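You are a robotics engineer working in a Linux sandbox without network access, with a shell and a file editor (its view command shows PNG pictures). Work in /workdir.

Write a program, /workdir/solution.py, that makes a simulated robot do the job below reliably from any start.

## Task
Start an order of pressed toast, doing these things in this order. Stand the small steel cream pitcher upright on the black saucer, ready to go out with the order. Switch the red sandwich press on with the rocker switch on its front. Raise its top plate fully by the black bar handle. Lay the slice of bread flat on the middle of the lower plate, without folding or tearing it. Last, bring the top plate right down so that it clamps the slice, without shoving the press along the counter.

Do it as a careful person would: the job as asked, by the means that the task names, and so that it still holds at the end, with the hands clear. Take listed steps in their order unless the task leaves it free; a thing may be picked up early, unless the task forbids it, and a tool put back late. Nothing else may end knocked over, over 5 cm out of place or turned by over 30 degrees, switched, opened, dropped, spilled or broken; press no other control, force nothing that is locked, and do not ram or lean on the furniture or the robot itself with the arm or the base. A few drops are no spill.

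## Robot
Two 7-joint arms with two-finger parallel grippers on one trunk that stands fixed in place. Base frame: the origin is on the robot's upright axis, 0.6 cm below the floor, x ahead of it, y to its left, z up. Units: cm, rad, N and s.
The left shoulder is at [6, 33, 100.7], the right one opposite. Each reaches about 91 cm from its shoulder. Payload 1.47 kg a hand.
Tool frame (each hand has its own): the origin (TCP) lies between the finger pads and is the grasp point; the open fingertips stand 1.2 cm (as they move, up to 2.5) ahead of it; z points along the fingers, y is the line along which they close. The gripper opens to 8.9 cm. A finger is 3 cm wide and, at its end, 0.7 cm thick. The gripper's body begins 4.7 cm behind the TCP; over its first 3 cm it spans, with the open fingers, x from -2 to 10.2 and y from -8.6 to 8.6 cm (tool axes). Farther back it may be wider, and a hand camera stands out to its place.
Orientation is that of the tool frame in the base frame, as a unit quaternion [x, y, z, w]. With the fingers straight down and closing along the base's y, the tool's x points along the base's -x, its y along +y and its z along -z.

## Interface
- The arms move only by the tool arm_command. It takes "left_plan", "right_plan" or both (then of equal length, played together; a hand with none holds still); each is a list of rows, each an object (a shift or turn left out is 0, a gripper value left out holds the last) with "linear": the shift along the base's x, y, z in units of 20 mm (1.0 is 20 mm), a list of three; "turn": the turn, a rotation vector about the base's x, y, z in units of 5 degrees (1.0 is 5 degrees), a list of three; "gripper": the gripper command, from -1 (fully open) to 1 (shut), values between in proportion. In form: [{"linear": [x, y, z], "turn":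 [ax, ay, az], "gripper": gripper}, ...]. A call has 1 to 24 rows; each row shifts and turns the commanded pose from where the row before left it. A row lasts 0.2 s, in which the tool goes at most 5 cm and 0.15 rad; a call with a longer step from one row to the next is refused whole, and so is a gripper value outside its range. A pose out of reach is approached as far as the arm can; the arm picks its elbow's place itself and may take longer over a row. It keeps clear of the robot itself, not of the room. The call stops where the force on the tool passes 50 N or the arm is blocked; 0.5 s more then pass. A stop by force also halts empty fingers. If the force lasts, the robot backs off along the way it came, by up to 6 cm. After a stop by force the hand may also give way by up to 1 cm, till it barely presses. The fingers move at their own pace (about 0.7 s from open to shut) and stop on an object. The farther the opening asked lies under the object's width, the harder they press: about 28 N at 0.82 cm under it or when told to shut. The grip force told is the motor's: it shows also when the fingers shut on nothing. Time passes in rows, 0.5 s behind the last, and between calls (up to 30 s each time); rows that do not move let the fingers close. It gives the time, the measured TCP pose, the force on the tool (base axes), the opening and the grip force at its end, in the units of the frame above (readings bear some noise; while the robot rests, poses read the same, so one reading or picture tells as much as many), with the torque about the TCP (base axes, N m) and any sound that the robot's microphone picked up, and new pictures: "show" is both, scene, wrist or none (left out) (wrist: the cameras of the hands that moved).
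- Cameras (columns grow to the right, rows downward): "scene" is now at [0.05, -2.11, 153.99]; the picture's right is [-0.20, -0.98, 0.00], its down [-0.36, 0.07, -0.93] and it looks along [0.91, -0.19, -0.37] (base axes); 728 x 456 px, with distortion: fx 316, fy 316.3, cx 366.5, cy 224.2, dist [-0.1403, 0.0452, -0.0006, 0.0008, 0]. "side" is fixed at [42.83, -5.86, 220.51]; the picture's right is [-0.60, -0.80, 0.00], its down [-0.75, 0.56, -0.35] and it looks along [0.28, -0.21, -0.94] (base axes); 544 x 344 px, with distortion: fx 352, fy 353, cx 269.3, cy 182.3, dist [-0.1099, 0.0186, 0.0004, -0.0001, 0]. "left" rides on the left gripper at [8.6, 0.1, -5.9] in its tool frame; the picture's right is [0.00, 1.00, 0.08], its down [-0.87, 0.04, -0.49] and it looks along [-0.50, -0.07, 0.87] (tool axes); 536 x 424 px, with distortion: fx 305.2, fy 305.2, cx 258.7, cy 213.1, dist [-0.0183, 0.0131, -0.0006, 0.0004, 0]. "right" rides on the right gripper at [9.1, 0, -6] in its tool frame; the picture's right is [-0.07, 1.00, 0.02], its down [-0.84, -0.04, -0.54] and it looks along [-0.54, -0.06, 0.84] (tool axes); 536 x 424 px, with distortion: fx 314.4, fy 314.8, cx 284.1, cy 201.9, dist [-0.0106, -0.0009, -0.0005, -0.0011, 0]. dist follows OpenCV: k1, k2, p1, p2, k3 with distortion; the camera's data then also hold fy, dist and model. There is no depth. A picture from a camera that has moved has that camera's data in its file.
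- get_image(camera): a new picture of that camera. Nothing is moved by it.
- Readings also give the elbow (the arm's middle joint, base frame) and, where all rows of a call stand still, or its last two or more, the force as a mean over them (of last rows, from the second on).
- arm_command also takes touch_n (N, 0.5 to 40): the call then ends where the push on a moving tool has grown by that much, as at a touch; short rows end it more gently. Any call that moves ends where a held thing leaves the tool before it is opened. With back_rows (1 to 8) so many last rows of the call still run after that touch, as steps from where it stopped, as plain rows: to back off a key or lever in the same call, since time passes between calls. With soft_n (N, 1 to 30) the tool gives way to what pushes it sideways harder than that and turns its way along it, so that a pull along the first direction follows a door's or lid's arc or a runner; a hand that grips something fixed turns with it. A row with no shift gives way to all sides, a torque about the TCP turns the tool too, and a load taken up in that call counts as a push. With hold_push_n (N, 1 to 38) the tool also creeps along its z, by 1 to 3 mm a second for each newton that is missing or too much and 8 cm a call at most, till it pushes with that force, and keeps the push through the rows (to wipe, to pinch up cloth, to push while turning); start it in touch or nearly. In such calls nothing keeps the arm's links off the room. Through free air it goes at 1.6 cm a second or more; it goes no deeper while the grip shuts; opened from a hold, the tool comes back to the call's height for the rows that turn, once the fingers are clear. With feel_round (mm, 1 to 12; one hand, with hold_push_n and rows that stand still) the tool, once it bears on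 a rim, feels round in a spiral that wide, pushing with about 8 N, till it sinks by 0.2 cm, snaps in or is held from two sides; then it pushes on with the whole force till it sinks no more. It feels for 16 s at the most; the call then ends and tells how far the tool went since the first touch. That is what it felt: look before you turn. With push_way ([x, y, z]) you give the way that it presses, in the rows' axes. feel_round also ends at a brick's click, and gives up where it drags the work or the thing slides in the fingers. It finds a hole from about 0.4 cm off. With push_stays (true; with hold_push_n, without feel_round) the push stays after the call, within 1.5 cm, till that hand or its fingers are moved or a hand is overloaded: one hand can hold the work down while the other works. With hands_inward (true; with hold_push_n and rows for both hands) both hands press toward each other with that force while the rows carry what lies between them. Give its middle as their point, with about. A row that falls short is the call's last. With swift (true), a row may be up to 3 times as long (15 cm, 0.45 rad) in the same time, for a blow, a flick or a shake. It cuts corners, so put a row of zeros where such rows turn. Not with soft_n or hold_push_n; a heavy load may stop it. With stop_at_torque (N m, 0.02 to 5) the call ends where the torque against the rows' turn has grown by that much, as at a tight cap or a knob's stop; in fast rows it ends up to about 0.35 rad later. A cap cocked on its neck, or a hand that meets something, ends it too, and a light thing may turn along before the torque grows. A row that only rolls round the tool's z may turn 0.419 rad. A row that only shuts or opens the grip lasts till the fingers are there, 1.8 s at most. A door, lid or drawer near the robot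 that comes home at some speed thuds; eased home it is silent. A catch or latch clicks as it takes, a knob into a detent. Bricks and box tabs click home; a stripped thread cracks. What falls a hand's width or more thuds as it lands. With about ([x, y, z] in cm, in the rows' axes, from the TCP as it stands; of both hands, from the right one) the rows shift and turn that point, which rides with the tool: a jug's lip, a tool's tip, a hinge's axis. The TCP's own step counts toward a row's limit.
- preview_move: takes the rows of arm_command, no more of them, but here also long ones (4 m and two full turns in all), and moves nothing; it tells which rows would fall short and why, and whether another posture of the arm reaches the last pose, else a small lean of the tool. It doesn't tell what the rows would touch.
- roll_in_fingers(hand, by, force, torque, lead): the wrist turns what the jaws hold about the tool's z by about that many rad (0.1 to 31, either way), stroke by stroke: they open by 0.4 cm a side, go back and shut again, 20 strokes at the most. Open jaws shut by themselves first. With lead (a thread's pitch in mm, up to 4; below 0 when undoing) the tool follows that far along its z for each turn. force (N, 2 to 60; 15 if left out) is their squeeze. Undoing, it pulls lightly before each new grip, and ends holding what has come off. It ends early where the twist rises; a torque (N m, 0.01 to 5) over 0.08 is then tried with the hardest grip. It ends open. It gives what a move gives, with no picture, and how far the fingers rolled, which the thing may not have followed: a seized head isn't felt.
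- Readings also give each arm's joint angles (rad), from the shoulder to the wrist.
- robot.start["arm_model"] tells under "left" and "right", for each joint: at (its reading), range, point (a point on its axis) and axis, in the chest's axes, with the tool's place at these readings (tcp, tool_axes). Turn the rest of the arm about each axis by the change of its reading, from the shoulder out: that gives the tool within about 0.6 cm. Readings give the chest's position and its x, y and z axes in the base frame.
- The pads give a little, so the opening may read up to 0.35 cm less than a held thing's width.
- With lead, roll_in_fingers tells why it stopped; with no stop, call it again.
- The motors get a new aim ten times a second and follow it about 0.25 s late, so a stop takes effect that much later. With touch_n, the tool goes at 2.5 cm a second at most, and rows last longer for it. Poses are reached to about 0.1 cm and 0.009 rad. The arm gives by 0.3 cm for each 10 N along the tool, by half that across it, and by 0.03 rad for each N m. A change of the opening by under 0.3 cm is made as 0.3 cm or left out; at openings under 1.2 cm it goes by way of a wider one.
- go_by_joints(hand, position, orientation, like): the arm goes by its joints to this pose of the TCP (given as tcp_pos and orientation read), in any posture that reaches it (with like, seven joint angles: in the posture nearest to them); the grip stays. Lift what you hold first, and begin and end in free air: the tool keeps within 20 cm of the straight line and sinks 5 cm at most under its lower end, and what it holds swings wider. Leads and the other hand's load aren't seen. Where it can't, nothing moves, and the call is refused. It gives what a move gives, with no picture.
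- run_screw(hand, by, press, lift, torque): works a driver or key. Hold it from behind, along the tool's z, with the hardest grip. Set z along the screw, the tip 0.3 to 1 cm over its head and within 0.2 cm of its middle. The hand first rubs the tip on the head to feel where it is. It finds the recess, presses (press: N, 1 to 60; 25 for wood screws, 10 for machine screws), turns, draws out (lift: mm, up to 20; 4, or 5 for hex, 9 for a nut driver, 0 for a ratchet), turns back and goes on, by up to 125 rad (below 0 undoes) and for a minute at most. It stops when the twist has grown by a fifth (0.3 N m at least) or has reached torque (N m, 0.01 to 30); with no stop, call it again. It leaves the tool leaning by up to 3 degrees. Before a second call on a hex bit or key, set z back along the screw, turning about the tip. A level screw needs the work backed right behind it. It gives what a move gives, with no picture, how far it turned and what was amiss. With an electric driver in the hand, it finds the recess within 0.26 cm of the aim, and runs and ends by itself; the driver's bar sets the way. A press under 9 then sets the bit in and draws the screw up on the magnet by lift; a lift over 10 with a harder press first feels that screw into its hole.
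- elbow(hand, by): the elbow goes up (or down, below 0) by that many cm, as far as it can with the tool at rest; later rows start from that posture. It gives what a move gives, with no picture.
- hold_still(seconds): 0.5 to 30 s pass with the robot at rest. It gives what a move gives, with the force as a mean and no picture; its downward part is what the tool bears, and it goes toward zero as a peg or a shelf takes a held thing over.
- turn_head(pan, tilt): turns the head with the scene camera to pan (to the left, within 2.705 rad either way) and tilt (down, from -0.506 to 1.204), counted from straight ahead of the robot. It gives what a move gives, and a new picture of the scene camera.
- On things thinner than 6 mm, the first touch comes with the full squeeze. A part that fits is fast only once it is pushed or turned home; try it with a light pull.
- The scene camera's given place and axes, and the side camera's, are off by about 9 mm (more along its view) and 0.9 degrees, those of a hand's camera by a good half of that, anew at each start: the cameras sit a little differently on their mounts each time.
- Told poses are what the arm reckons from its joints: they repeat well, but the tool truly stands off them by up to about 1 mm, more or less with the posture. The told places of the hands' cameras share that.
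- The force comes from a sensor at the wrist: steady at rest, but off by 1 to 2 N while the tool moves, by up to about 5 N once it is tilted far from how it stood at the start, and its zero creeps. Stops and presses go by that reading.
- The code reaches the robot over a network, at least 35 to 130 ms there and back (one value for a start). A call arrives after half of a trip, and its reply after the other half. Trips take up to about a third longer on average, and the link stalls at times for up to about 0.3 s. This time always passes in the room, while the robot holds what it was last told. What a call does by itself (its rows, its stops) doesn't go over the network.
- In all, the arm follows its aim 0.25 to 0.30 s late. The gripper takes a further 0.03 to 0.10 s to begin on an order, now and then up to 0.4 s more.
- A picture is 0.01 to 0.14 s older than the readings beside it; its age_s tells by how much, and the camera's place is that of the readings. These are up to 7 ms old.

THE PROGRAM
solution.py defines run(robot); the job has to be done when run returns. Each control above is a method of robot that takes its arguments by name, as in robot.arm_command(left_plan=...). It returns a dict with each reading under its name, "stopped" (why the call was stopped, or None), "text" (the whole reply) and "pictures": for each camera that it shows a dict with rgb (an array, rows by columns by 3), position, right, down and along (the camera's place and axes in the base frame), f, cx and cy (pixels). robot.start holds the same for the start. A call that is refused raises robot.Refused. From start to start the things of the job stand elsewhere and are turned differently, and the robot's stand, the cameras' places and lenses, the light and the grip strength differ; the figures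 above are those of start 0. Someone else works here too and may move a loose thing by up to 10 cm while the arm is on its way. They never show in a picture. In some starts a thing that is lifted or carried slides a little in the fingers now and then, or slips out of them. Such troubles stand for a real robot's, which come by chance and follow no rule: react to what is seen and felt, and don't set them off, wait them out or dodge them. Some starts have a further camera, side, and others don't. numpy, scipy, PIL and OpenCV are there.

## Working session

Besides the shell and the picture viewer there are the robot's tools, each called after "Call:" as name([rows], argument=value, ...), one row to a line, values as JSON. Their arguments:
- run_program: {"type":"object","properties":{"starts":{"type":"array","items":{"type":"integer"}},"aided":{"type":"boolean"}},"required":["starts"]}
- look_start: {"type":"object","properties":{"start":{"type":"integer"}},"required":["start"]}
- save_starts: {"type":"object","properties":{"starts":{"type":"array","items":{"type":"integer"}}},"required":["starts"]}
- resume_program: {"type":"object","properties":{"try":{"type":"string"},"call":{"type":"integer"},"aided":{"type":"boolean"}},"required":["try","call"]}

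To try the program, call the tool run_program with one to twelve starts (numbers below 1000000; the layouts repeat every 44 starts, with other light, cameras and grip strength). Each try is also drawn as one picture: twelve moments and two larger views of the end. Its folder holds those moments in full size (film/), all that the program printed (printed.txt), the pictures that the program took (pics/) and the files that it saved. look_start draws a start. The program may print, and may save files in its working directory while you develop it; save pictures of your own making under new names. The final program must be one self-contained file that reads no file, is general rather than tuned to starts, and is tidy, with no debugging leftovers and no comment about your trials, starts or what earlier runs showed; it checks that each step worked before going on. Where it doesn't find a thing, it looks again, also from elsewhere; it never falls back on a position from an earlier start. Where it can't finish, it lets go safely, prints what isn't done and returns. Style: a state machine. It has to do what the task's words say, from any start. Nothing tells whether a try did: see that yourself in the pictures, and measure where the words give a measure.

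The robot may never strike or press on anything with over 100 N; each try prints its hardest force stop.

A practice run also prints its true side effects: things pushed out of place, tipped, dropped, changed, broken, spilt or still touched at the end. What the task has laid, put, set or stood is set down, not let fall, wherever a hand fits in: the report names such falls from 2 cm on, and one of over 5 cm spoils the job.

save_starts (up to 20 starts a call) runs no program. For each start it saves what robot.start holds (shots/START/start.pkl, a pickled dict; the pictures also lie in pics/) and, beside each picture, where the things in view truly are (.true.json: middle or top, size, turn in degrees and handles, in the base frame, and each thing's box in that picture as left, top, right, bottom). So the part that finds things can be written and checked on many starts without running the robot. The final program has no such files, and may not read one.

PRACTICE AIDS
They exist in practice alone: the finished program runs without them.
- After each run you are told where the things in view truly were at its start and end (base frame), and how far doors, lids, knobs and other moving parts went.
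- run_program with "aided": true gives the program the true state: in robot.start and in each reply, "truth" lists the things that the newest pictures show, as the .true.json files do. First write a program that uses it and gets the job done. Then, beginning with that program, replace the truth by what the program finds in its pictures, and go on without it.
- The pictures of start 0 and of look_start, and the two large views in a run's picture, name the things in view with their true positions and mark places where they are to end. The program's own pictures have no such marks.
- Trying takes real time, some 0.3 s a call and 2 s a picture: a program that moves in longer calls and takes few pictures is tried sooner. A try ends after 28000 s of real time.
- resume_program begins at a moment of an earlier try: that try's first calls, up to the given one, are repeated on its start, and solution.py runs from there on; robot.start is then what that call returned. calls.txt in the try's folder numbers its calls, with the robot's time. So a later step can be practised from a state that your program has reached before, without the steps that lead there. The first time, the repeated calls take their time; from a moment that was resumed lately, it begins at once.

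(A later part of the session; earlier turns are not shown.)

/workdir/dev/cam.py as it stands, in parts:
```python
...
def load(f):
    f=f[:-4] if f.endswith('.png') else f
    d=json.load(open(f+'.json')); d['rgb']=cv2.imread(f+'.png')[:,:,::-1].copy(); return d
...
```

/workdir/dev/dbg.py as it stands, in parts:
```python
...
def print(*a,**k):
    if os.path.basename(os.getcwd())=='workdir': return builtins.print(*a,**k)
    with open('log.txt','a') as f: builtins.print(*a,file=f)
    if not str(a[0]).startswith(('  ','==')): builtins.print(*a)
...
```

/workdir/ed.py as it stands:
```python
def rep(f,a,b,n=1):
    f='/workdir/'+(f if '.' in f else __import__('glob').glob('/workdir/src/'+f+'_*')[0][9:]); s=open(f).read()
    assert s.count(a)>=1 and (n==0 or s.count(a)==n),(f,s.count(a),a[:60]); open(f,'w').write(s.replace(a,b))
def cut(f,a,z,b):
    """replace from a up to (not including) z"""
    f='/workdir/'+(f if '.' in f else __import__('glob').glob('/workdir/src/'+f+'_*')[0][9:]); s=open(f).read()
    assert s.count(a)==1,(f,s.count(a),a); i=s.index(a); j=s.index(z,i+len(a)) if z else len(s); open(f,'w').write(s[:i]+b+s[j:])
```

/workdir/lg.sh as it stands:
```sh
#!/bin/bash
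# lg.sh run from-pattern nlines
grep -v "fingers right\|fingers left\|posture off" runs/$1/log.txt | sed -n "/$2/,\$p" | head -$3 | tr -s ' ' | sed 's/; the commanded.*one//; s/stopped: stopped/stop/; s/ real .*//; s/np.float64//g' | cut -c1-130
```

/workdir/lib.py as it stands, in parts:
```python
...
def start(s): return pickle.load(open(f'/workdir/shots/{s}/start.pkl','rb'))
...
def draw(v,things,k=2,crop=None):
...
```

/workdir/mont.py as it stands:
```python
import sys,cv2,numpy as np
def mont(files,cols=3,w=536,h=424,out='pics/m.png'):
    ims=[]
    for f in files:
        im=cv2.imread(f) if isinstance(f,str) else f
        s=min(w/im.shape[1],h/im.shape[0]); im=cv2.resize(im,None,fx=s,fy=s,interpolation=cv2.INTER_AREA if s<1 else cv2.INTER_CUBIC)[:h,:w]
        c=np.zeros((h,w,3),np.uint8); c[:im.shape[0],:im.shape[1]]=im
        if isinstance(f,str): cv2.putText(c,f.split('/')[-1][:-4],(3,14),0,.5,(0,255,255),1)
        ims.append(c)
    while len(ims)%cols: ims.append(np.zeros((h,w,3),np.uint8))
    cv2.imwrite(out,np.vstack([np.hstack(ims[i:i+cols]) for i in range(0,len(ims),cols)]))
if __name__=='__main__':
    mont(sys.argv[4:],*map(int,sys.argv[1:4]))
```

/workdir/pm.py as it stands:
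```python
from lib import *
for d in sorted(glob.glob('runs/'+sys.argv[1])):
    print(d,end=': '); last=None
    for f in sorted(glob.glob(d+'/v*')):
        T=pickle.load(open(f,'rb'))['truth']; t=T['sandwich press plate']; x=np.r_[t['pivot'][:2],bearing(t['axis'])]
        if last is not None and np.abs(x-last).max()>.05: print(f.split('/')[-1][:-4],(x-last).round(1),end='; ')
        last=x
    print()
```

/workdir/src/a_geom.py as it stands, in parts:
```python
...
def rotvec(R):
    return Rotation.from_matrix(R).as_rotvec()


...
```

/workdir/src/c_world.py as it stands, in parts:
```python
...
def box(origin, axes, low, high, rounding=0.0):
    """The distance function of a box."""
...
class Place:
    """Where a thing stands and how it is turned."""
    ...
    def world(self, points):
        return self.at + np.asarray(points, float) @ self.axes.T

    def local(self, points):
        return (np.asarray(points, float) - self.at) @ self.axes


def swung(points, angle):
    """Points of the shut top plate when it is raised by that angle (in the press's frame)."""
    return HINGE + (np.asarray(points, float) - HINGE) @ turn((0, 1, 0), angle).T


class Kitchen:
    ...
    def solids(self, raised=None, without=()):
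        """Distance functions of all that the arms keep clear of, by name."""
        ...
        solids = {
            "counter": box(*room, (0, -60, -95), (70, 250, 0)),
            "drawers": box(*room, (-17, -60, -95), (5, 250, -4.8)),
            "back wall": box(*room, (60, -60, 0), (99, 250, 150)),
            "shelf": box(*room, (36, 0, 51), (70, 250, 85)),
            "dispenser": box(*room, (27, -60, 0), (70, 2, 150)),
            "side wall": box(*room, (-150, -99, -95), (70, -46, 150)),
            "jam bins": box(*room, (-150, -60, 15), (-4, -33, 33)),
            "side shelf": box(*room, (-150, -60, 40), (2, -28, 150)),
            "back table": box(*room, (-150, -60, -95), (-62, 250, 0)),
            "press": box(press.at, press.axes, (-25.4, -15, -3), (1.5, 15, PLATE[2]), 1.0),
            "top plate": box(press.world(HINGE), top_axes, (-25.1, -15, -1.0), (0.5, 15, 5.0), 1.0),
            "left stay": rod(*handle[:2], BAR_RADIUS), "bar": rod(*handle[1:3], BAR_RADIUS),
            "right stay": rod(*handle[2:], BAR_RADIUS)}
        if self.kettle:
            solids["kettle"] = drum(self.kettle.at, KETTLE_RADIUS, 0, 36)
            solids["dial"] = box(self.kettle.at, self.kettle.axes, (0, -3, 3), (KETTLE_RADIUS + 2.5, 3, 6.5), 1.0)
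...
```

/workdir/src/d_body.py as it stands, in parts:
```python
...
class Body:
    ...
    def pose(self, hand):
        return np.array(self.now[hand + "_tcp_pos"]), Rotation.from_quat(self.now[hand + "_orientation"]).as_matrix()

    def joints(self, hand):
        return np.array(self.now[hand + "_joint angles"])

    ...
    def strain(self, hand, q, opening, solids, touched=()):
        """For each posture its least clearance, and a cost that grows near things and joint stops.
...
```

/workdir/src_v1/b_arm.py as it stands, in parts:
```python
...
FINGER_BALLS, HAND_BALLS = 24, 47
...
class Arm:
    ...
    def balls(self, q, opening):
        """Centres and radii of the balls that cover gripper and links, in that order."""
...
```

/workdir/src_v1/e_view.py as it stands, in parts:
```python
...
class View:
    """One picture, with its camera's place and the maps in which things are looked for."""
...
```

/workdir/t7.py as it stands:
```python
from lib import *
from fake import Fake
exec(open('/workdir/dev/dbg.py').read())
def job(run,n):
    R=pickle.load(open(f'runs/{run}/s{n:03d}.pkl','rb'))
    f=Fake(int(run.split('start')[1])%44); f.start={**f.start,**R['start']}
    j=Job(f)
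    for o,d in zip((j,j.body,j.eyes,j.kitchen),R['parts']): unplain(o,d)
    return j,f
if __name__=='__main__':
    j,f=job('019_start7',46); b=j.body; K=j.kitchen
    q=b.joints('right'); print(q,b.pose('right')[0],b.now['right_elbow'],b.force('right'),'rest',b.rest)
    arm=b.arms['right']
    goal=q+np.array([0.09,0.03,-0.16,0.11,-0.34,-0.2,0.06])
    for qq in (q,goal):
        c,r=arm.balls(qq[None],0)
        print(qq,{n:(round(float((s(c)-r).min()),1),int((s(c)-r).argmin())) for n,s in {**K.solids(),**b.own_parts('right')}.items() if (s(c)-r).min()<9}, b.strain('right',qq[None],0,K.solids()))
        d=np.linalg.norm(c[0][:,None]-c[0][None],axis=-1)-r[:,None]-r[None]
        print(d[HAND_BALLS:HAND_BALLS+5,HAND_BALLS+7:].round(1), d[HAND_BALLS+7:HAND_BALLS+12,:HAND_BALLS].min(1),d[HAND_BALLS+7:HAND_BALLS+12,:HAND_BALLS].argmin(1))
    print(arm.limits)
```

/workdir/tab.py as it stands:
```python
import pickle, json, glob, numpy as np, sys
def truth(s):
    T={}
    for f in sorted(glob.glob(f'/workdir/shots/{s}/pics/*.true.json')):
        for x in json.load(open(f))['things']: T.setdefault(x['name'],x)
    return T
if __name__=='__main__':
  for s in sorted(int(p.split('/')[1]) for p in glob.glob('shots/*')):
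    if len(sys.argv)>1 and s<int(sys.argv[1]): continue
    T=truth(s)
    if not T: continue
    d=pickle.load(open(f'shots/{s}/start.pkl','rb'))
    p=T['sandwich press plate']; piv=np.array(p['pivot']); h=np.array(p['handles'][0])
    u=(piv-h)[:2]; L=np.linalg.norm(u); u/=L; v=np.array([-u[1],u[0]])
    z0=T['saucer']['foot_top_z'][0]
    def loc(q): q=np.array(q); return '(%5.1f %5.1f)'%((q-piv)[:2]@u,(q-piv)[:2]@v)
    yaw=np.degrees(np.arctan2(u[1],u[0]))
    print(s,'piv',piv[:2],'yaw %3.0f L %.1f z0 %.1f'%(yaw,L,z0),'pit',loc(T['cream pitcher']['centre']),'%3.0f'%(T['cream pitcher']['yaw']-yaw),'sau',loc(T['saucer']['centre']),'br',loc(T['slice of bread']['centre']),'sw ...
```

```bash
cd /workdir && export OMP_NUM_THREADS=1 OPENBLAS_NUM_THREADS=1 && cat > t8.py <<'E'
from t7 import *
j,f=job('019_start7',46); b=j.body; K=j.kitchen
q=b.joints('right'); arm=b.arms['right']; c,r=arm.balls(q[None],0)
print(K.counter); print(np.c_[K.counter.local(c[0]),r][HAND_BALLS-5:].round(1))
d=start(7); print(d['pictures'].keys())
ims=[]
for cam in d['pictures']:
    if cam in('scene','side'):
        v=View(d['pictures'][cam]); ims.append(draw(v,[c[0,HAND_BALLS-5:]],k=2)); ims[-1]=cv2.resize(ims[-1],(950,595))
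cv2.imwrite('pics/m.png',np.hstack(ims))
E
python t8.py
```

```text
<[ 42.55 -24.12  92.25] -5.0>
[[  9.6  -7.4  35.5   3.4]
 [  4.2  -8.3  36.3   4.3]
 [  6.4  -3.1  38.1   1.2]
 [  7.5  -1.2  38.7   1.2]
 [  9.1   1.2  39.4   2.6]
 [-35.4  -7.    9.4   6.2]
 [-38.5  -6.7  17.8   5.8]
 [-41.4 -10.4  24.4   5.5]
 [-42.  -10.3  30.6   5.5]
 [-40.6  -9.6  37.8   5.8]
 [-41.6 -17.5  37.7   5.8]
 [-35.1 -18.5  39.3   5. ]
 [-27.8 -16.5  41.1   5. ]
 [-21.7 -14.3  39.1   4.6]
 [-16.5 -16.3  39.4   4.8]
 [-10.9 -19.4  41.4   4.2]
 [ -5.1 -19.7  38.4   4.6]
 [ -6.6 -15.9  32.7   4.8]
 [ -7.2 -10.8  37.6   5. ]
 [ -2.4  -9.5  37.2   4.4]
 [  2.   -8.7  36.6   4.4]]
dict_keys(['scene', 'right', 'left', 'side'])
```

View /workdir/pics/m.png

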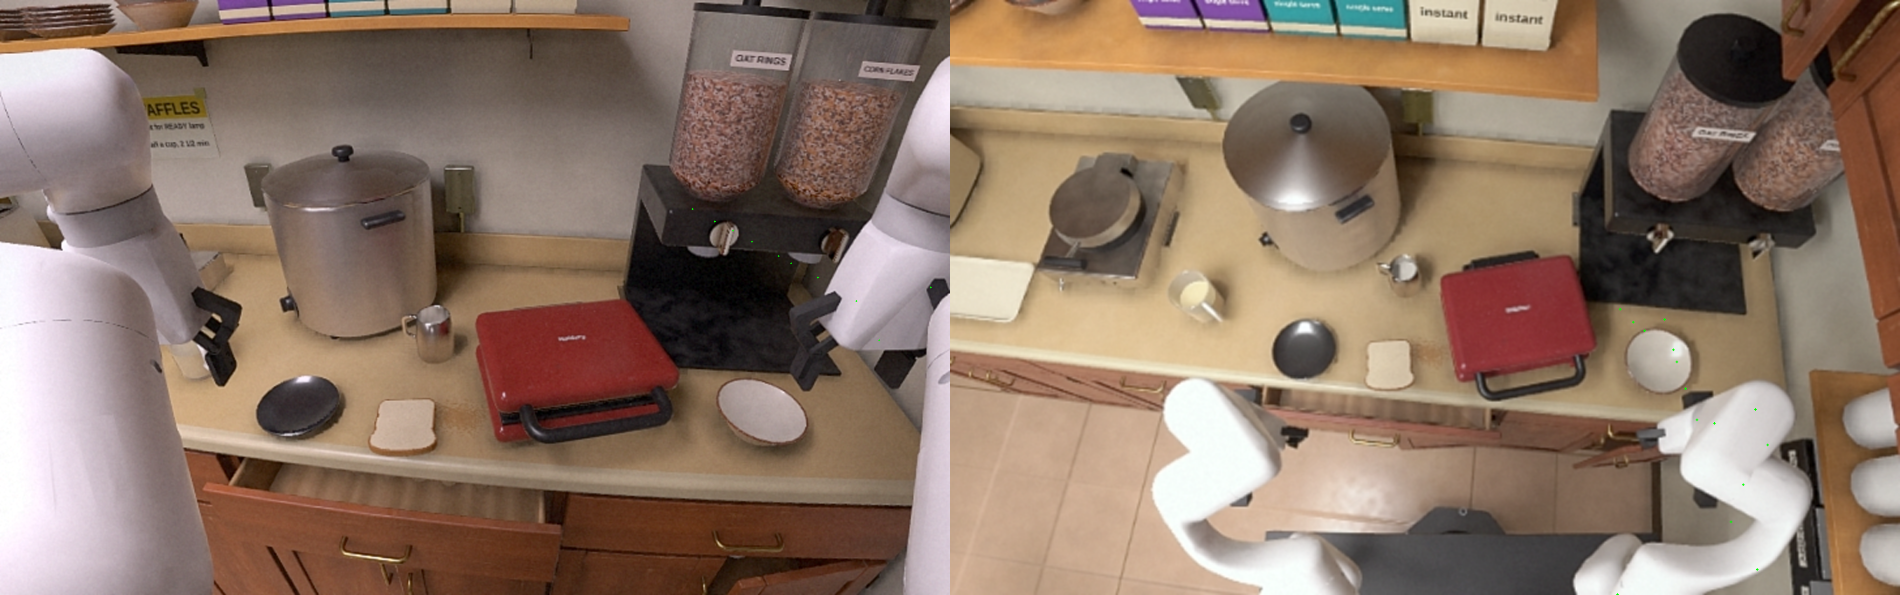

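```bash
cd /workdir && export OMP_NUM_THREADS=1 OPENBLAS_NUM_THREADS=1 && cat > t8.py <<'E'
from t7 import *
j,f=job('019_start7',46); b=j.body; K=j.kitchen
T=pickle.load(open(sorted(glob.glob('runs/019_start7/s???.pkl'))[-1],'rb'))['T']
for n,t in T.items():
    print(n,{k:(K.counter.local(v).round(0).tolist() if k in('centre','pivot','handles') else v) for k,v in t.items() if k in('centre','pivot','handles','now')})
q=b.joints('right'); arm=b.arms['right']
goal=q+np.array([0.09,0.03,-0.16,0.11,-0.34,-0.2,0.06])
for s in np.linspace(0,1,11): 
    qq=b.rest['right']+(goal-b.rest['right'])*s; p,R=arm.pose(qq[None]); print(round(s,1),qq,K.counter.local(p[0]),np.linalg.norm(p[0]-b.pose('right')[0]).round(1),np.linalg.norm(rotvec(R[0]@b.pose('right')[1].T)).round(2),b.strain('right',qq[None],0,K.solids())[0])
E
python t8.py; grep -l "blocked" runs/*/log.txt
```

```text
cream pitcher {'centre': [8.0, 62.0, 5.0], 'handles': [[9.0, 67.0, 6.0]]}
saucer {'centre': [8.0, 61.0, 1.0]}
sandwich press switch {'centre': [10.0, 1.0, 3.0], 'handles': [[10.0, 1.0, 2.0]], 'pivot': [10.0, 1.0, 3.0], 'now': 7.0}
sandwich press plate {'centre': [18.0, 15.0, 10.0], 'handles': [[2.0, 10.0, 10.0]], 'pivot': [31.0, 18.0, 7.0], 'now': 1.9}
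slice of bread {'centre': [17.0, 14.0, 7.0]}
sugar pourer {'centre': [-7.0, -32.0, 51.0]}
grape bin lid {'centre': [-12.0, -40.0, 29.0], 'handles': [[-12.0, -34.0, 30.0]], 'pivot': [-12.0, -48.0, 27.0], 'now': 15.6}
grape jelly portion {'centre': [-12.0, -39.0, 20.0]}
berry jam portion {'centre': [-21.0, -38.0, 20.0]}
berry bin lid {'centre': [-24.0, -40.0, 28.0], 'handles': [[-24.0, -33.0, 29.0]], 'pivot': [-24.0, -47.0, 27.0], 'now': 11.6}
bowl {'centre': [12.0, -17.0, 2.0]}
oat ring knob {'centre': [30.0, -10.0, 27.0], 'handles': [[29.0, -10.0, 27.0]], 'pivot': [32.0, -11.0, 27.0], 'now': 0.0}
orange bin lid {'centre': [-35.0, -40.0, 27.0], 'handles': [[-35.0, -33.0, 27.0]], 'pivot': [-35.0, -47.0, 27.0], 'now': -0.0}
corn flake knob {'centre': [30.0, -30.0, 27.0], 'handles': [[29.0, -30.0, 27.0]], 'pivot': [32.0, -31.0, 27.0], 'now': 0.0}
oat ring hopper lid {'centre': [42.0, -10.0, 62.0]}
corn flake hopper lid {'centre': [42.0, -31.0, 62.0]}
right spice wall cupboard door {'centre': [10.0, -15.0, 101.0], 'handles': [[25.0, -12.0, 81.0]], 'pivot': [-7.0, -14.0, 71.0], 'now': 0.0}
sandwich press {'centre': [20.0, 15.0, 3.0]}
soup drawer {'centre': [10.0, 45.0, -15.0], 'handles': [[-9.0, 45.0, -13.0]], 'now': 6.76}
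soup spoon {'centre': [17.0, 36.0, -18.0]}
soup kettle lid {'centre': [44.0, 60.0, 32.0], 'handles': [[44.0, 60.0, 35.0]]}
soup kettle heat dial {'centre': [33.0, 74.0, 5.0], 'handles': [[33.0, 74.0, 5.0]], 'pivot': [34.0, 73.0, 5.0], 'now': 210.0}
oatmeal box {'centre': [45.0, 22.0, 65.0]}
rice puffs box {'centre': [45.0, 43.0, 65.0]}
soup kettle {'centre': [44.0, 60.0, 15.0], 'handles': [[30.0, 48.0, 26.0], [58.0, 73.0, 26.0]]}
batter cup {'centre': [16.0, 85.0, 6.0], 'handles': [[12.0, 80.0, 6.0]]}
cereal drawer {'centre': [16.0, -17.0, -15.0], 'handles': [[-3.0, -17.0, -13.0]], 'now': 0.0}
second sandwich press plate {}
0.0 [-0.34 -0.4   0.23  1.53 -0.04  0.53  0.02] [11.71 -9.25 63.36] 29.9 1.08 [6.16]
0.1 [-0.31 -0.39  0.19  1.62 -0.17  0.43  0.01] [ 13.43 -11.49  61.48] 28.1 0.98 [5.76]
0.2 [-0.29 -0.38  0.14  1.7  -0.31  0.32 -0.01] [ 14.96 -12.95  59.29] 26.1 0.87 [5.28]
0.3 [-0.27 -0.37  0.1   1.79 -0.44  0.21 -0.02] [ 16.34 -13.65  56.68] 23.7 0.76 [4.39]
0.4 [-0.24 -0.37  0.06  1.87 -0.57  0.1  -0.03] [ 17.51 -13.65  53.58] 20.8 0.63 [3.48]
0.5 [-0.22 -0.36  0.02  1.96 -0.71 -0.01 -0.05] [ 18.4  -12.99  49.93] 17.2 0.5 [2.7]
0.6 [-0.2  -0.35 -0.02  2.04 -0.84 -0.12 -0.06] [ 18.88 -11.79  45.72] 12.9 0.35 [2.09]
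0.7 [-0.18 -0.34 -0.07  2.12 -0.98 -0.23 -0.07] [ 18.78 -10.13  41.  ] 8.0 0.2 [1.63]
0.8 [-0.15 -0.34 -0.11  2.21 -1.11 -0.34 -0.09] [17.94 -8.13 35.88] 2.7 0.05 [1.33]
0.9 [-0.13 -0.33 -0.15  2.29 -1.24 -0.45 -0.1 ] [16.22 -5.91 30.52] 3.9 0.11 [1.84]
1.0 [-0.11 -0.32 -0.19  2.38 -1.38 -0.55 -0.11] [13.53 -3.58 25.14] 10.2 0.28 [2.03]
runs/019_start7/log.txt
```

```bash
cd /workdir && export OMP_NUM_THREADS=1 OPENBLAS_NUM_THREADS=1 && cat > t9.py <<'E'
from lib import *
KK=pickle.load(open('kitchens.pkl','rb'))
import collections
A=collections.defaultdict(list)
for s in sorted(KK):
    C=Place(*KK[s]['counter']); T=truth(s)
    for n,t in T.items():
        for k in('centre','pivot'):
            if k in t: A[n,k].append(C.local(t[k]))
        if 'now' in t: A[n,'now'].append([t['now']])
    print(s,[C.local(T[n][k])[:2].round(1).tolist() if n in T else None for n,k in(('sugar pourer','centre'),('grape bin lid','pivot'),('oat ring knob','pivot'),('right spice wall cupboard door','pivot'))],'side' in start(s)['pictures'],C.local((0,0,0))[:2].round(),round(C.yaw))
for k,v in A.items():
    if any(w in k[0] for w in('door','sugar','bin','drawer')) and k[1]!='centre': print(k,len(v),np.min(v,0).round(),np.max(v,0).round())
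print(truth(7).get('sugar pourer'))
E
python t9.py
```

```text
0 [None, None, None, None] True [-56.  64.] 3
2 [None, None, None, None] True [-50.  36.] -5
3 [[-15.8, -31.7], None, None, None] True [-46.  40.] 2
4 [None, None, None, None] True [-55.  38.] -39
5 [None, None, None, None] True [-50.  40.] -38
6 [[-6.4, -32.1], [-11.8, -47.3], [32.5, -10.1], None] True [-31.  25.] 4
7 [[-6.8, -32.5], [-12.3, -47.6], [32.1, -10.6], None] True [-45.  20.] -5
8 [None, None, None, None] True [-55.  33.] -43
9 [None, None, None, None] True [-46.  31.] -44
10 [[-15.6, -31.9], [-12.2, -47.4], None, None] True [-45.  38.] 4
11 [[-6.6, -32.4], [-12.1, -47.8], [32.3, -10.5], None] True [-41.  34.] -3
12 [None, None, None, None] True [-40.  48.] 7
13 [[-16.0, -32.3], [-12.6, -47.8], None, None] True [-51.  26.] -2
14 [[-15.0, -32.0], [-11.4, -47.4], None, None] True [-46.  39.] 4
15 [None, None, None, None] True [-48.  39.] -42
16 [[-23.5, -32.8], [-11.4, -47.9], None, None] True [-51.  35.] 6
17 [[-15.3, -32.6], None, [32.4, -10.7], None] True [-47.  18.] -7
18 [None, None, None, None] True [-52.  33.] -48
19 [None, None, None, None] True [-48.  65.] 41
('grape bin lid', 'pivot') 7 [-13. -48.  27.] [-11. -47.  27.]
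('grape bin lid', 'now') 7 [-0.] [16.]
('sugar pourer lid', 'pivot') 7 [-34. -36.  56.] [ -5. -35.  57.]
('sugar pourer lid', 'now') 7 [-0.] [-0.]
('berry bin lid', 'pivot') 6 [-24. -48.  27.] [-23. -47.  27.]
('berry bin lid', 'now') 6 [-0.] [12.]
('orange bin lid', 'pivot') 3 [-35. -48.  27.] [-34. -48.  27.]
('orange bin lid', 'now') 3 [-0.] [-0.]
{'name': 'sugar pourer', 'centre': [32.9, -55.8, 142.9], 'size': [7.8, 7.8, 12.2], 'yaw': -159.0, 'tilt': 0, 'foot_top_z': [136.8, 149.0]}
```

```bash
cd /workdir && export OMP_NUM_THREADS=1 OPENBLAS_NUM_THREADS=1 && cat > t9.py <<'E'
from lib import *
KK=pickle.load(open('kitchens.pkl','rb'))
ims=[]
def line(a,b): return np.linspace(a,b,40)
for s in (7,17,6):
    C=Place(*KK[s]['counter']); v=View(start(s)['pictures']['side'])
    P=[line((-40,y,44.5),(0,y,44.5)) for y in(-28,-24)]+[line((0,-40,44.5),(0,-20,44.5))]+[line((-7,-14,71),(27,-14,71)),line((27,-14,71),(27,-46,71))]+[np.array([truth(s)[n]['centre'] for n in truth(s) if 'centre' in truth(s)[n]])]
    im=draw(v,[C.world(p) for p in P[:-1]]+P[-1:],k=3)
    ims.append(im[:,-640:])
cv2.imwrite('pics/m.png',np.hstack(ims))
E
python t9.py
```

```text
(no output)
```

View /workdir/pics/m.png

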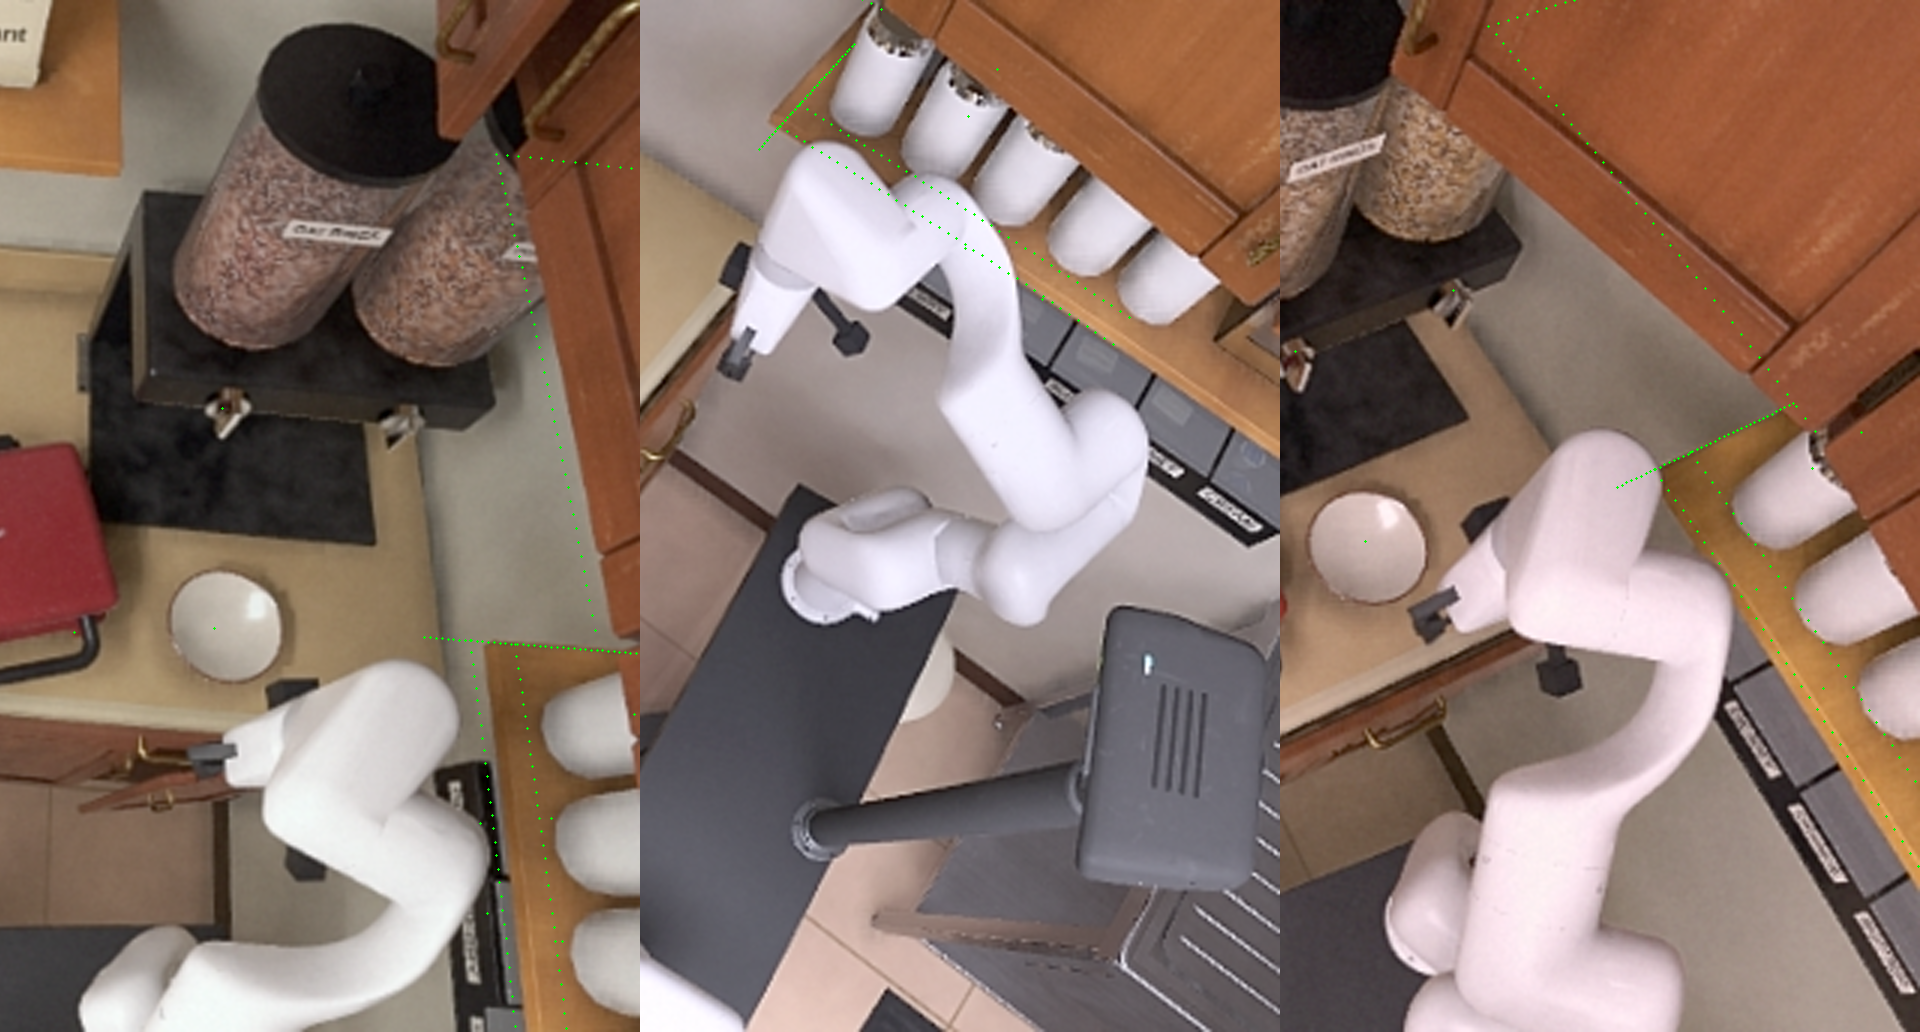

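```bash
cd /workdir && export OMP_NUM_THREADS=1 OPENBLAS_NUM_THREADS=1 && python - <<'E'
from ed import *
rep('c','''"side shelf": box(*room, (-150, -60, 40), (2, -28, 150)),''','''"side shelf": box(*room, (-150, -60, 40), (1, -23.5, 150)),
            "wall cupboards": box(*room, (-150, -60, 69), (70, -3, 150)),''')
E
cat > t9.py <<'E'
from lib import *
KK=pickle.load(open('kitchens.pkl','rb'))
ims=[]
def line(a,b): return np.linspace(a,b,80)
for s in (0,19,18,4,12,13):
    C=Place(*KK[s]['counter']); v=View(start(s)['pictures']['side'])
    P=[line((-62,-46,0),(-62,150,0)),line((-17,-46,-5),(-17,150,-5)),line((36,0,51),(36,150,51)),line((-80,-33,30),(-4,-33,30))]
    ims.append(cv2.resize(draw(v,[C.world(p) for p in P],k=2),(640,405),interpolation=cv2.INTER_AREA))
cv2.imwrite('pics/m.png',np.vstack([np.hstack(ims[:3]),np.hstack(ims[3:])]))
E
python t9.py
```

```text
(no output)
```

View /workdir/pics/m.png

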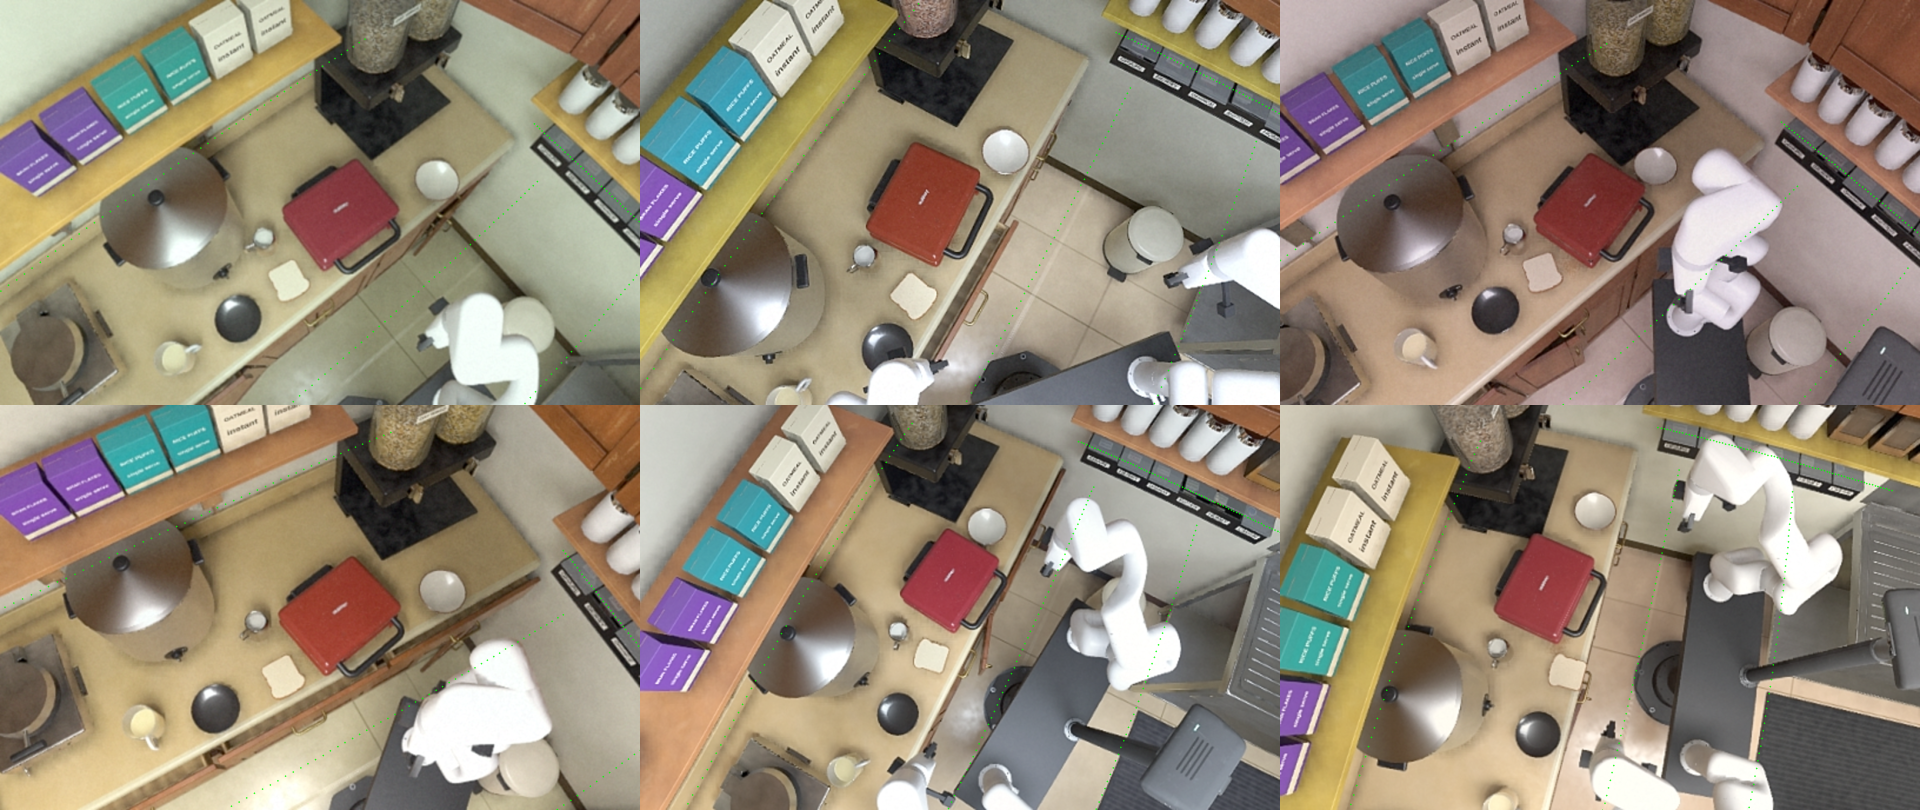

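```bash
cd /workdir && export OMP_NUM_THREADS=1 OPENBLAS_NUM_THREADS=1 && cat > t9.py <<'E'
from lib import *
KK=pickle.load(open('kitchens.pkl','rb'))
for s in sorted(KK):
    C=Place(*KK[s]['counter']); P=Place(*KK[s]['press']); T=truth(s)
    y=C.local(T['oat ring knob']['pivot'])[1]+10 if 'oat ring knob' in T else -.45
    sp=box(C.at,C.axes,(32.3,-60,23.5),(70,y,31))
    edge=np.array([(-r,-15,7.15+t) for r in np.arange(15,25.1,1) for t in (-1,0,1,2,3,4)])
    g=[sp(P.world(swung(edge,a))).min() for a in range(60,101,5)]
    print(s,C.local(P.at)[:2].round(1),round(P.yaw-C.yaw),round(y,1),np.round(g,1))
E
python t9.py; ./lg.sh 019_start6 check_raised 60 | grep -v "chose\|plate"; python pm.py '019_start6'; python pm.py 019_start57;  ./lg.sh 019_start57 check_raised 30 | grep "headroom\|turned"; ls -d runs/*start6 runs/*start13 runs/*start57 runs/*start50
```

```text
0 [30.  21.7] -3 -0.5 [10.4  9.5  8.6  7.9  7.4  7.1  7.   6.9  6.8]
2 [34.1 25.3] -17 -0.5 [14.2 13.3 12.5 11.8 11.2 10.7 10.3  9.7  9. ]
3 [32.1 20.9] 16 -0.5 [5.6 5.6 5.6 5.6 5.6 6.1 6.6 7.  7.4]
4 [28.4 25.3] 11 -0.5 [11.4 11.1 11.  11.  11.  11.  11.  11.1 11.4]
5 [33.4 26.4] 3 -0.5 [11.8 11.7 11.7 11.7 11.7 11.7 11.8 11.9 11.9]
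6 [34.4 13.4] 2 -0.1 [ 2.   0.6 -0.5 -1.5 -1.5 -1.5 -1.5 -1.5 -1.4]
7 [31.4 18.4] 16 -0.6 [3.5 3.5 3.5 3.5 3.5 3.7 4.2 4.6 5. ]
8 [29.5 26.4] 16 -0.5 [11.6 11.6 11.6 11.6 11.6 11.7 12.1 12.5 12.9]
9 [32.4 15.8] 9 -0.5 [2.1 1.1 1.  1.  1.  1.  1.3 1.5 1.7]
10 [33.1 19.1] 17 -0.5 [3.5 3.5 3.5 3.5 3.7 4.3 4.9 5.3 5.8]
11 [33.7 23.5] -4 -0.5 [10.1  9.6  9.3  9.1  9.   8.9  8.8  8.6  8.5]
12 [29.6 21.3] -7 -0.5 [11.3 10.2  9.2  8.3  7.5  6.8  6.4  6.1  5.9]
13 [31.7 14.8] -11 -0.5 [ 7.6  6.3  4.9  3.6  2.3  0.9 -0.2 -0.6 -1. ]
14 [33.8 17.2] 1 -0.5 [3.8 3.  2.6 2.6 2.6 2.6 2.7 2.7 2.7]
15 [34.5 21.5] 8 -0.5 [6.4 6.4 6.4 6.4 6.4 6.7 7.  7.2 7.4]
16 [31.8 20. ] 12 -0.5 [5.1 5.1 5.1 5.1 5.1 5.1 5.6 5.9 6.2]
17 [27.8 24. ] 10 -0.7 [11.  10.5 10.2 10.1 10.1 10.1 10.1 10.1 10.3]
18 [32.1 23.2] 13 -0.5 [8.1 8.1 8.1 8.1 8.1 8.4 8.9 9.2 9.5]
19 [33.9 29.6] 5 -0.5 [14.9 14.9 14.9 14.9 14.9 14.9 15.1 15.2 15.3]
== check_raised call 48 t 87.5
 found press <[66.76 -6.72 90.7 ] 5.9> 0.51 err [ 0.26 0.28 -0.05] 0.2
 headroom -1.6 overreach -16.4
== turn_press call 57 t 99.2
 stop in row 5 (right hand): TOUCH [array([-0.3, -0.5, 0.3])]
 turned 9.5 [-6.38 -5.27 1.5 ]
== check_raised call 63 t 116.0
 found press <[68.58 -4.04 90.7 ] 15.1> 0.50 err [ 0.18 0.76 -0.05] 1.1
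check_raised: the hand's camera does not find the press
== check_raised call 68 t 122.7
 found press <[68.61 -4.04 90.7 ] 15.1> 0.50 err [ 0.21 0.76 -0.05] 1.1
check_raised: the hand's camera does not find the press
== check_raised call 72 t 128.2
 found press <[68.62 -4.03 90.7 ] 15.1> 0.50 err [ 0.22 0.77 -0.05] 1.1
check_raised: the hand's camera does not find the press
== check_raised call 76 t 133.7
 found press <[68.62 -4.06 90.7 ] 15.1> 0.51 err [ 0.22 0.74 -0.05] 1.1
 headroom -0.3 overreach -14.2
== turn_press call 80 t 139.3
 stop in row 3 (right hand): TOUCH [array([-0.5, -0.3, 0.4])]
 turned 3.25 [-6.24 -2.77 1.9 ]
== check_raised call 86 t 153.4
 found press <[69.08 -3.53 90.7 ] 17.8> 0.48 err [ 0.18 0.67 -0.05] 0.8
check_raised: the hand's camera does not find the press
runs/019_start6: v13_check_raised_scene [1.9 2.2 8.1]; v21_check_raised_scene [0.5 0.6 2.9]; 
runs/019_start57: v14_check_raised_scene [0.4 0.2 1.2]; v16_check_raised_scene [0.1 0.  0.6]; v24_check_raised_scene [0.1 0.  0.6]; 
 headroom -0.2 overreach -5.7
 turned 2.25 [-15.62 -3.48 4.5 ]
 headroom 0.2 overreach -5.1
 turned 1.5 [-12.42 -1.26 2.4 ]
 headroom 0.3 overreach -4.9
 turned 1.0 [-12.33 -0.59 2.2 ]
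runs/012_start6
runs/019_start57
runs/019_start6ls: cannot access 'runs/*start13': No such file or directory
ls: cannot access 'runs/*start50': No such file or directory
```

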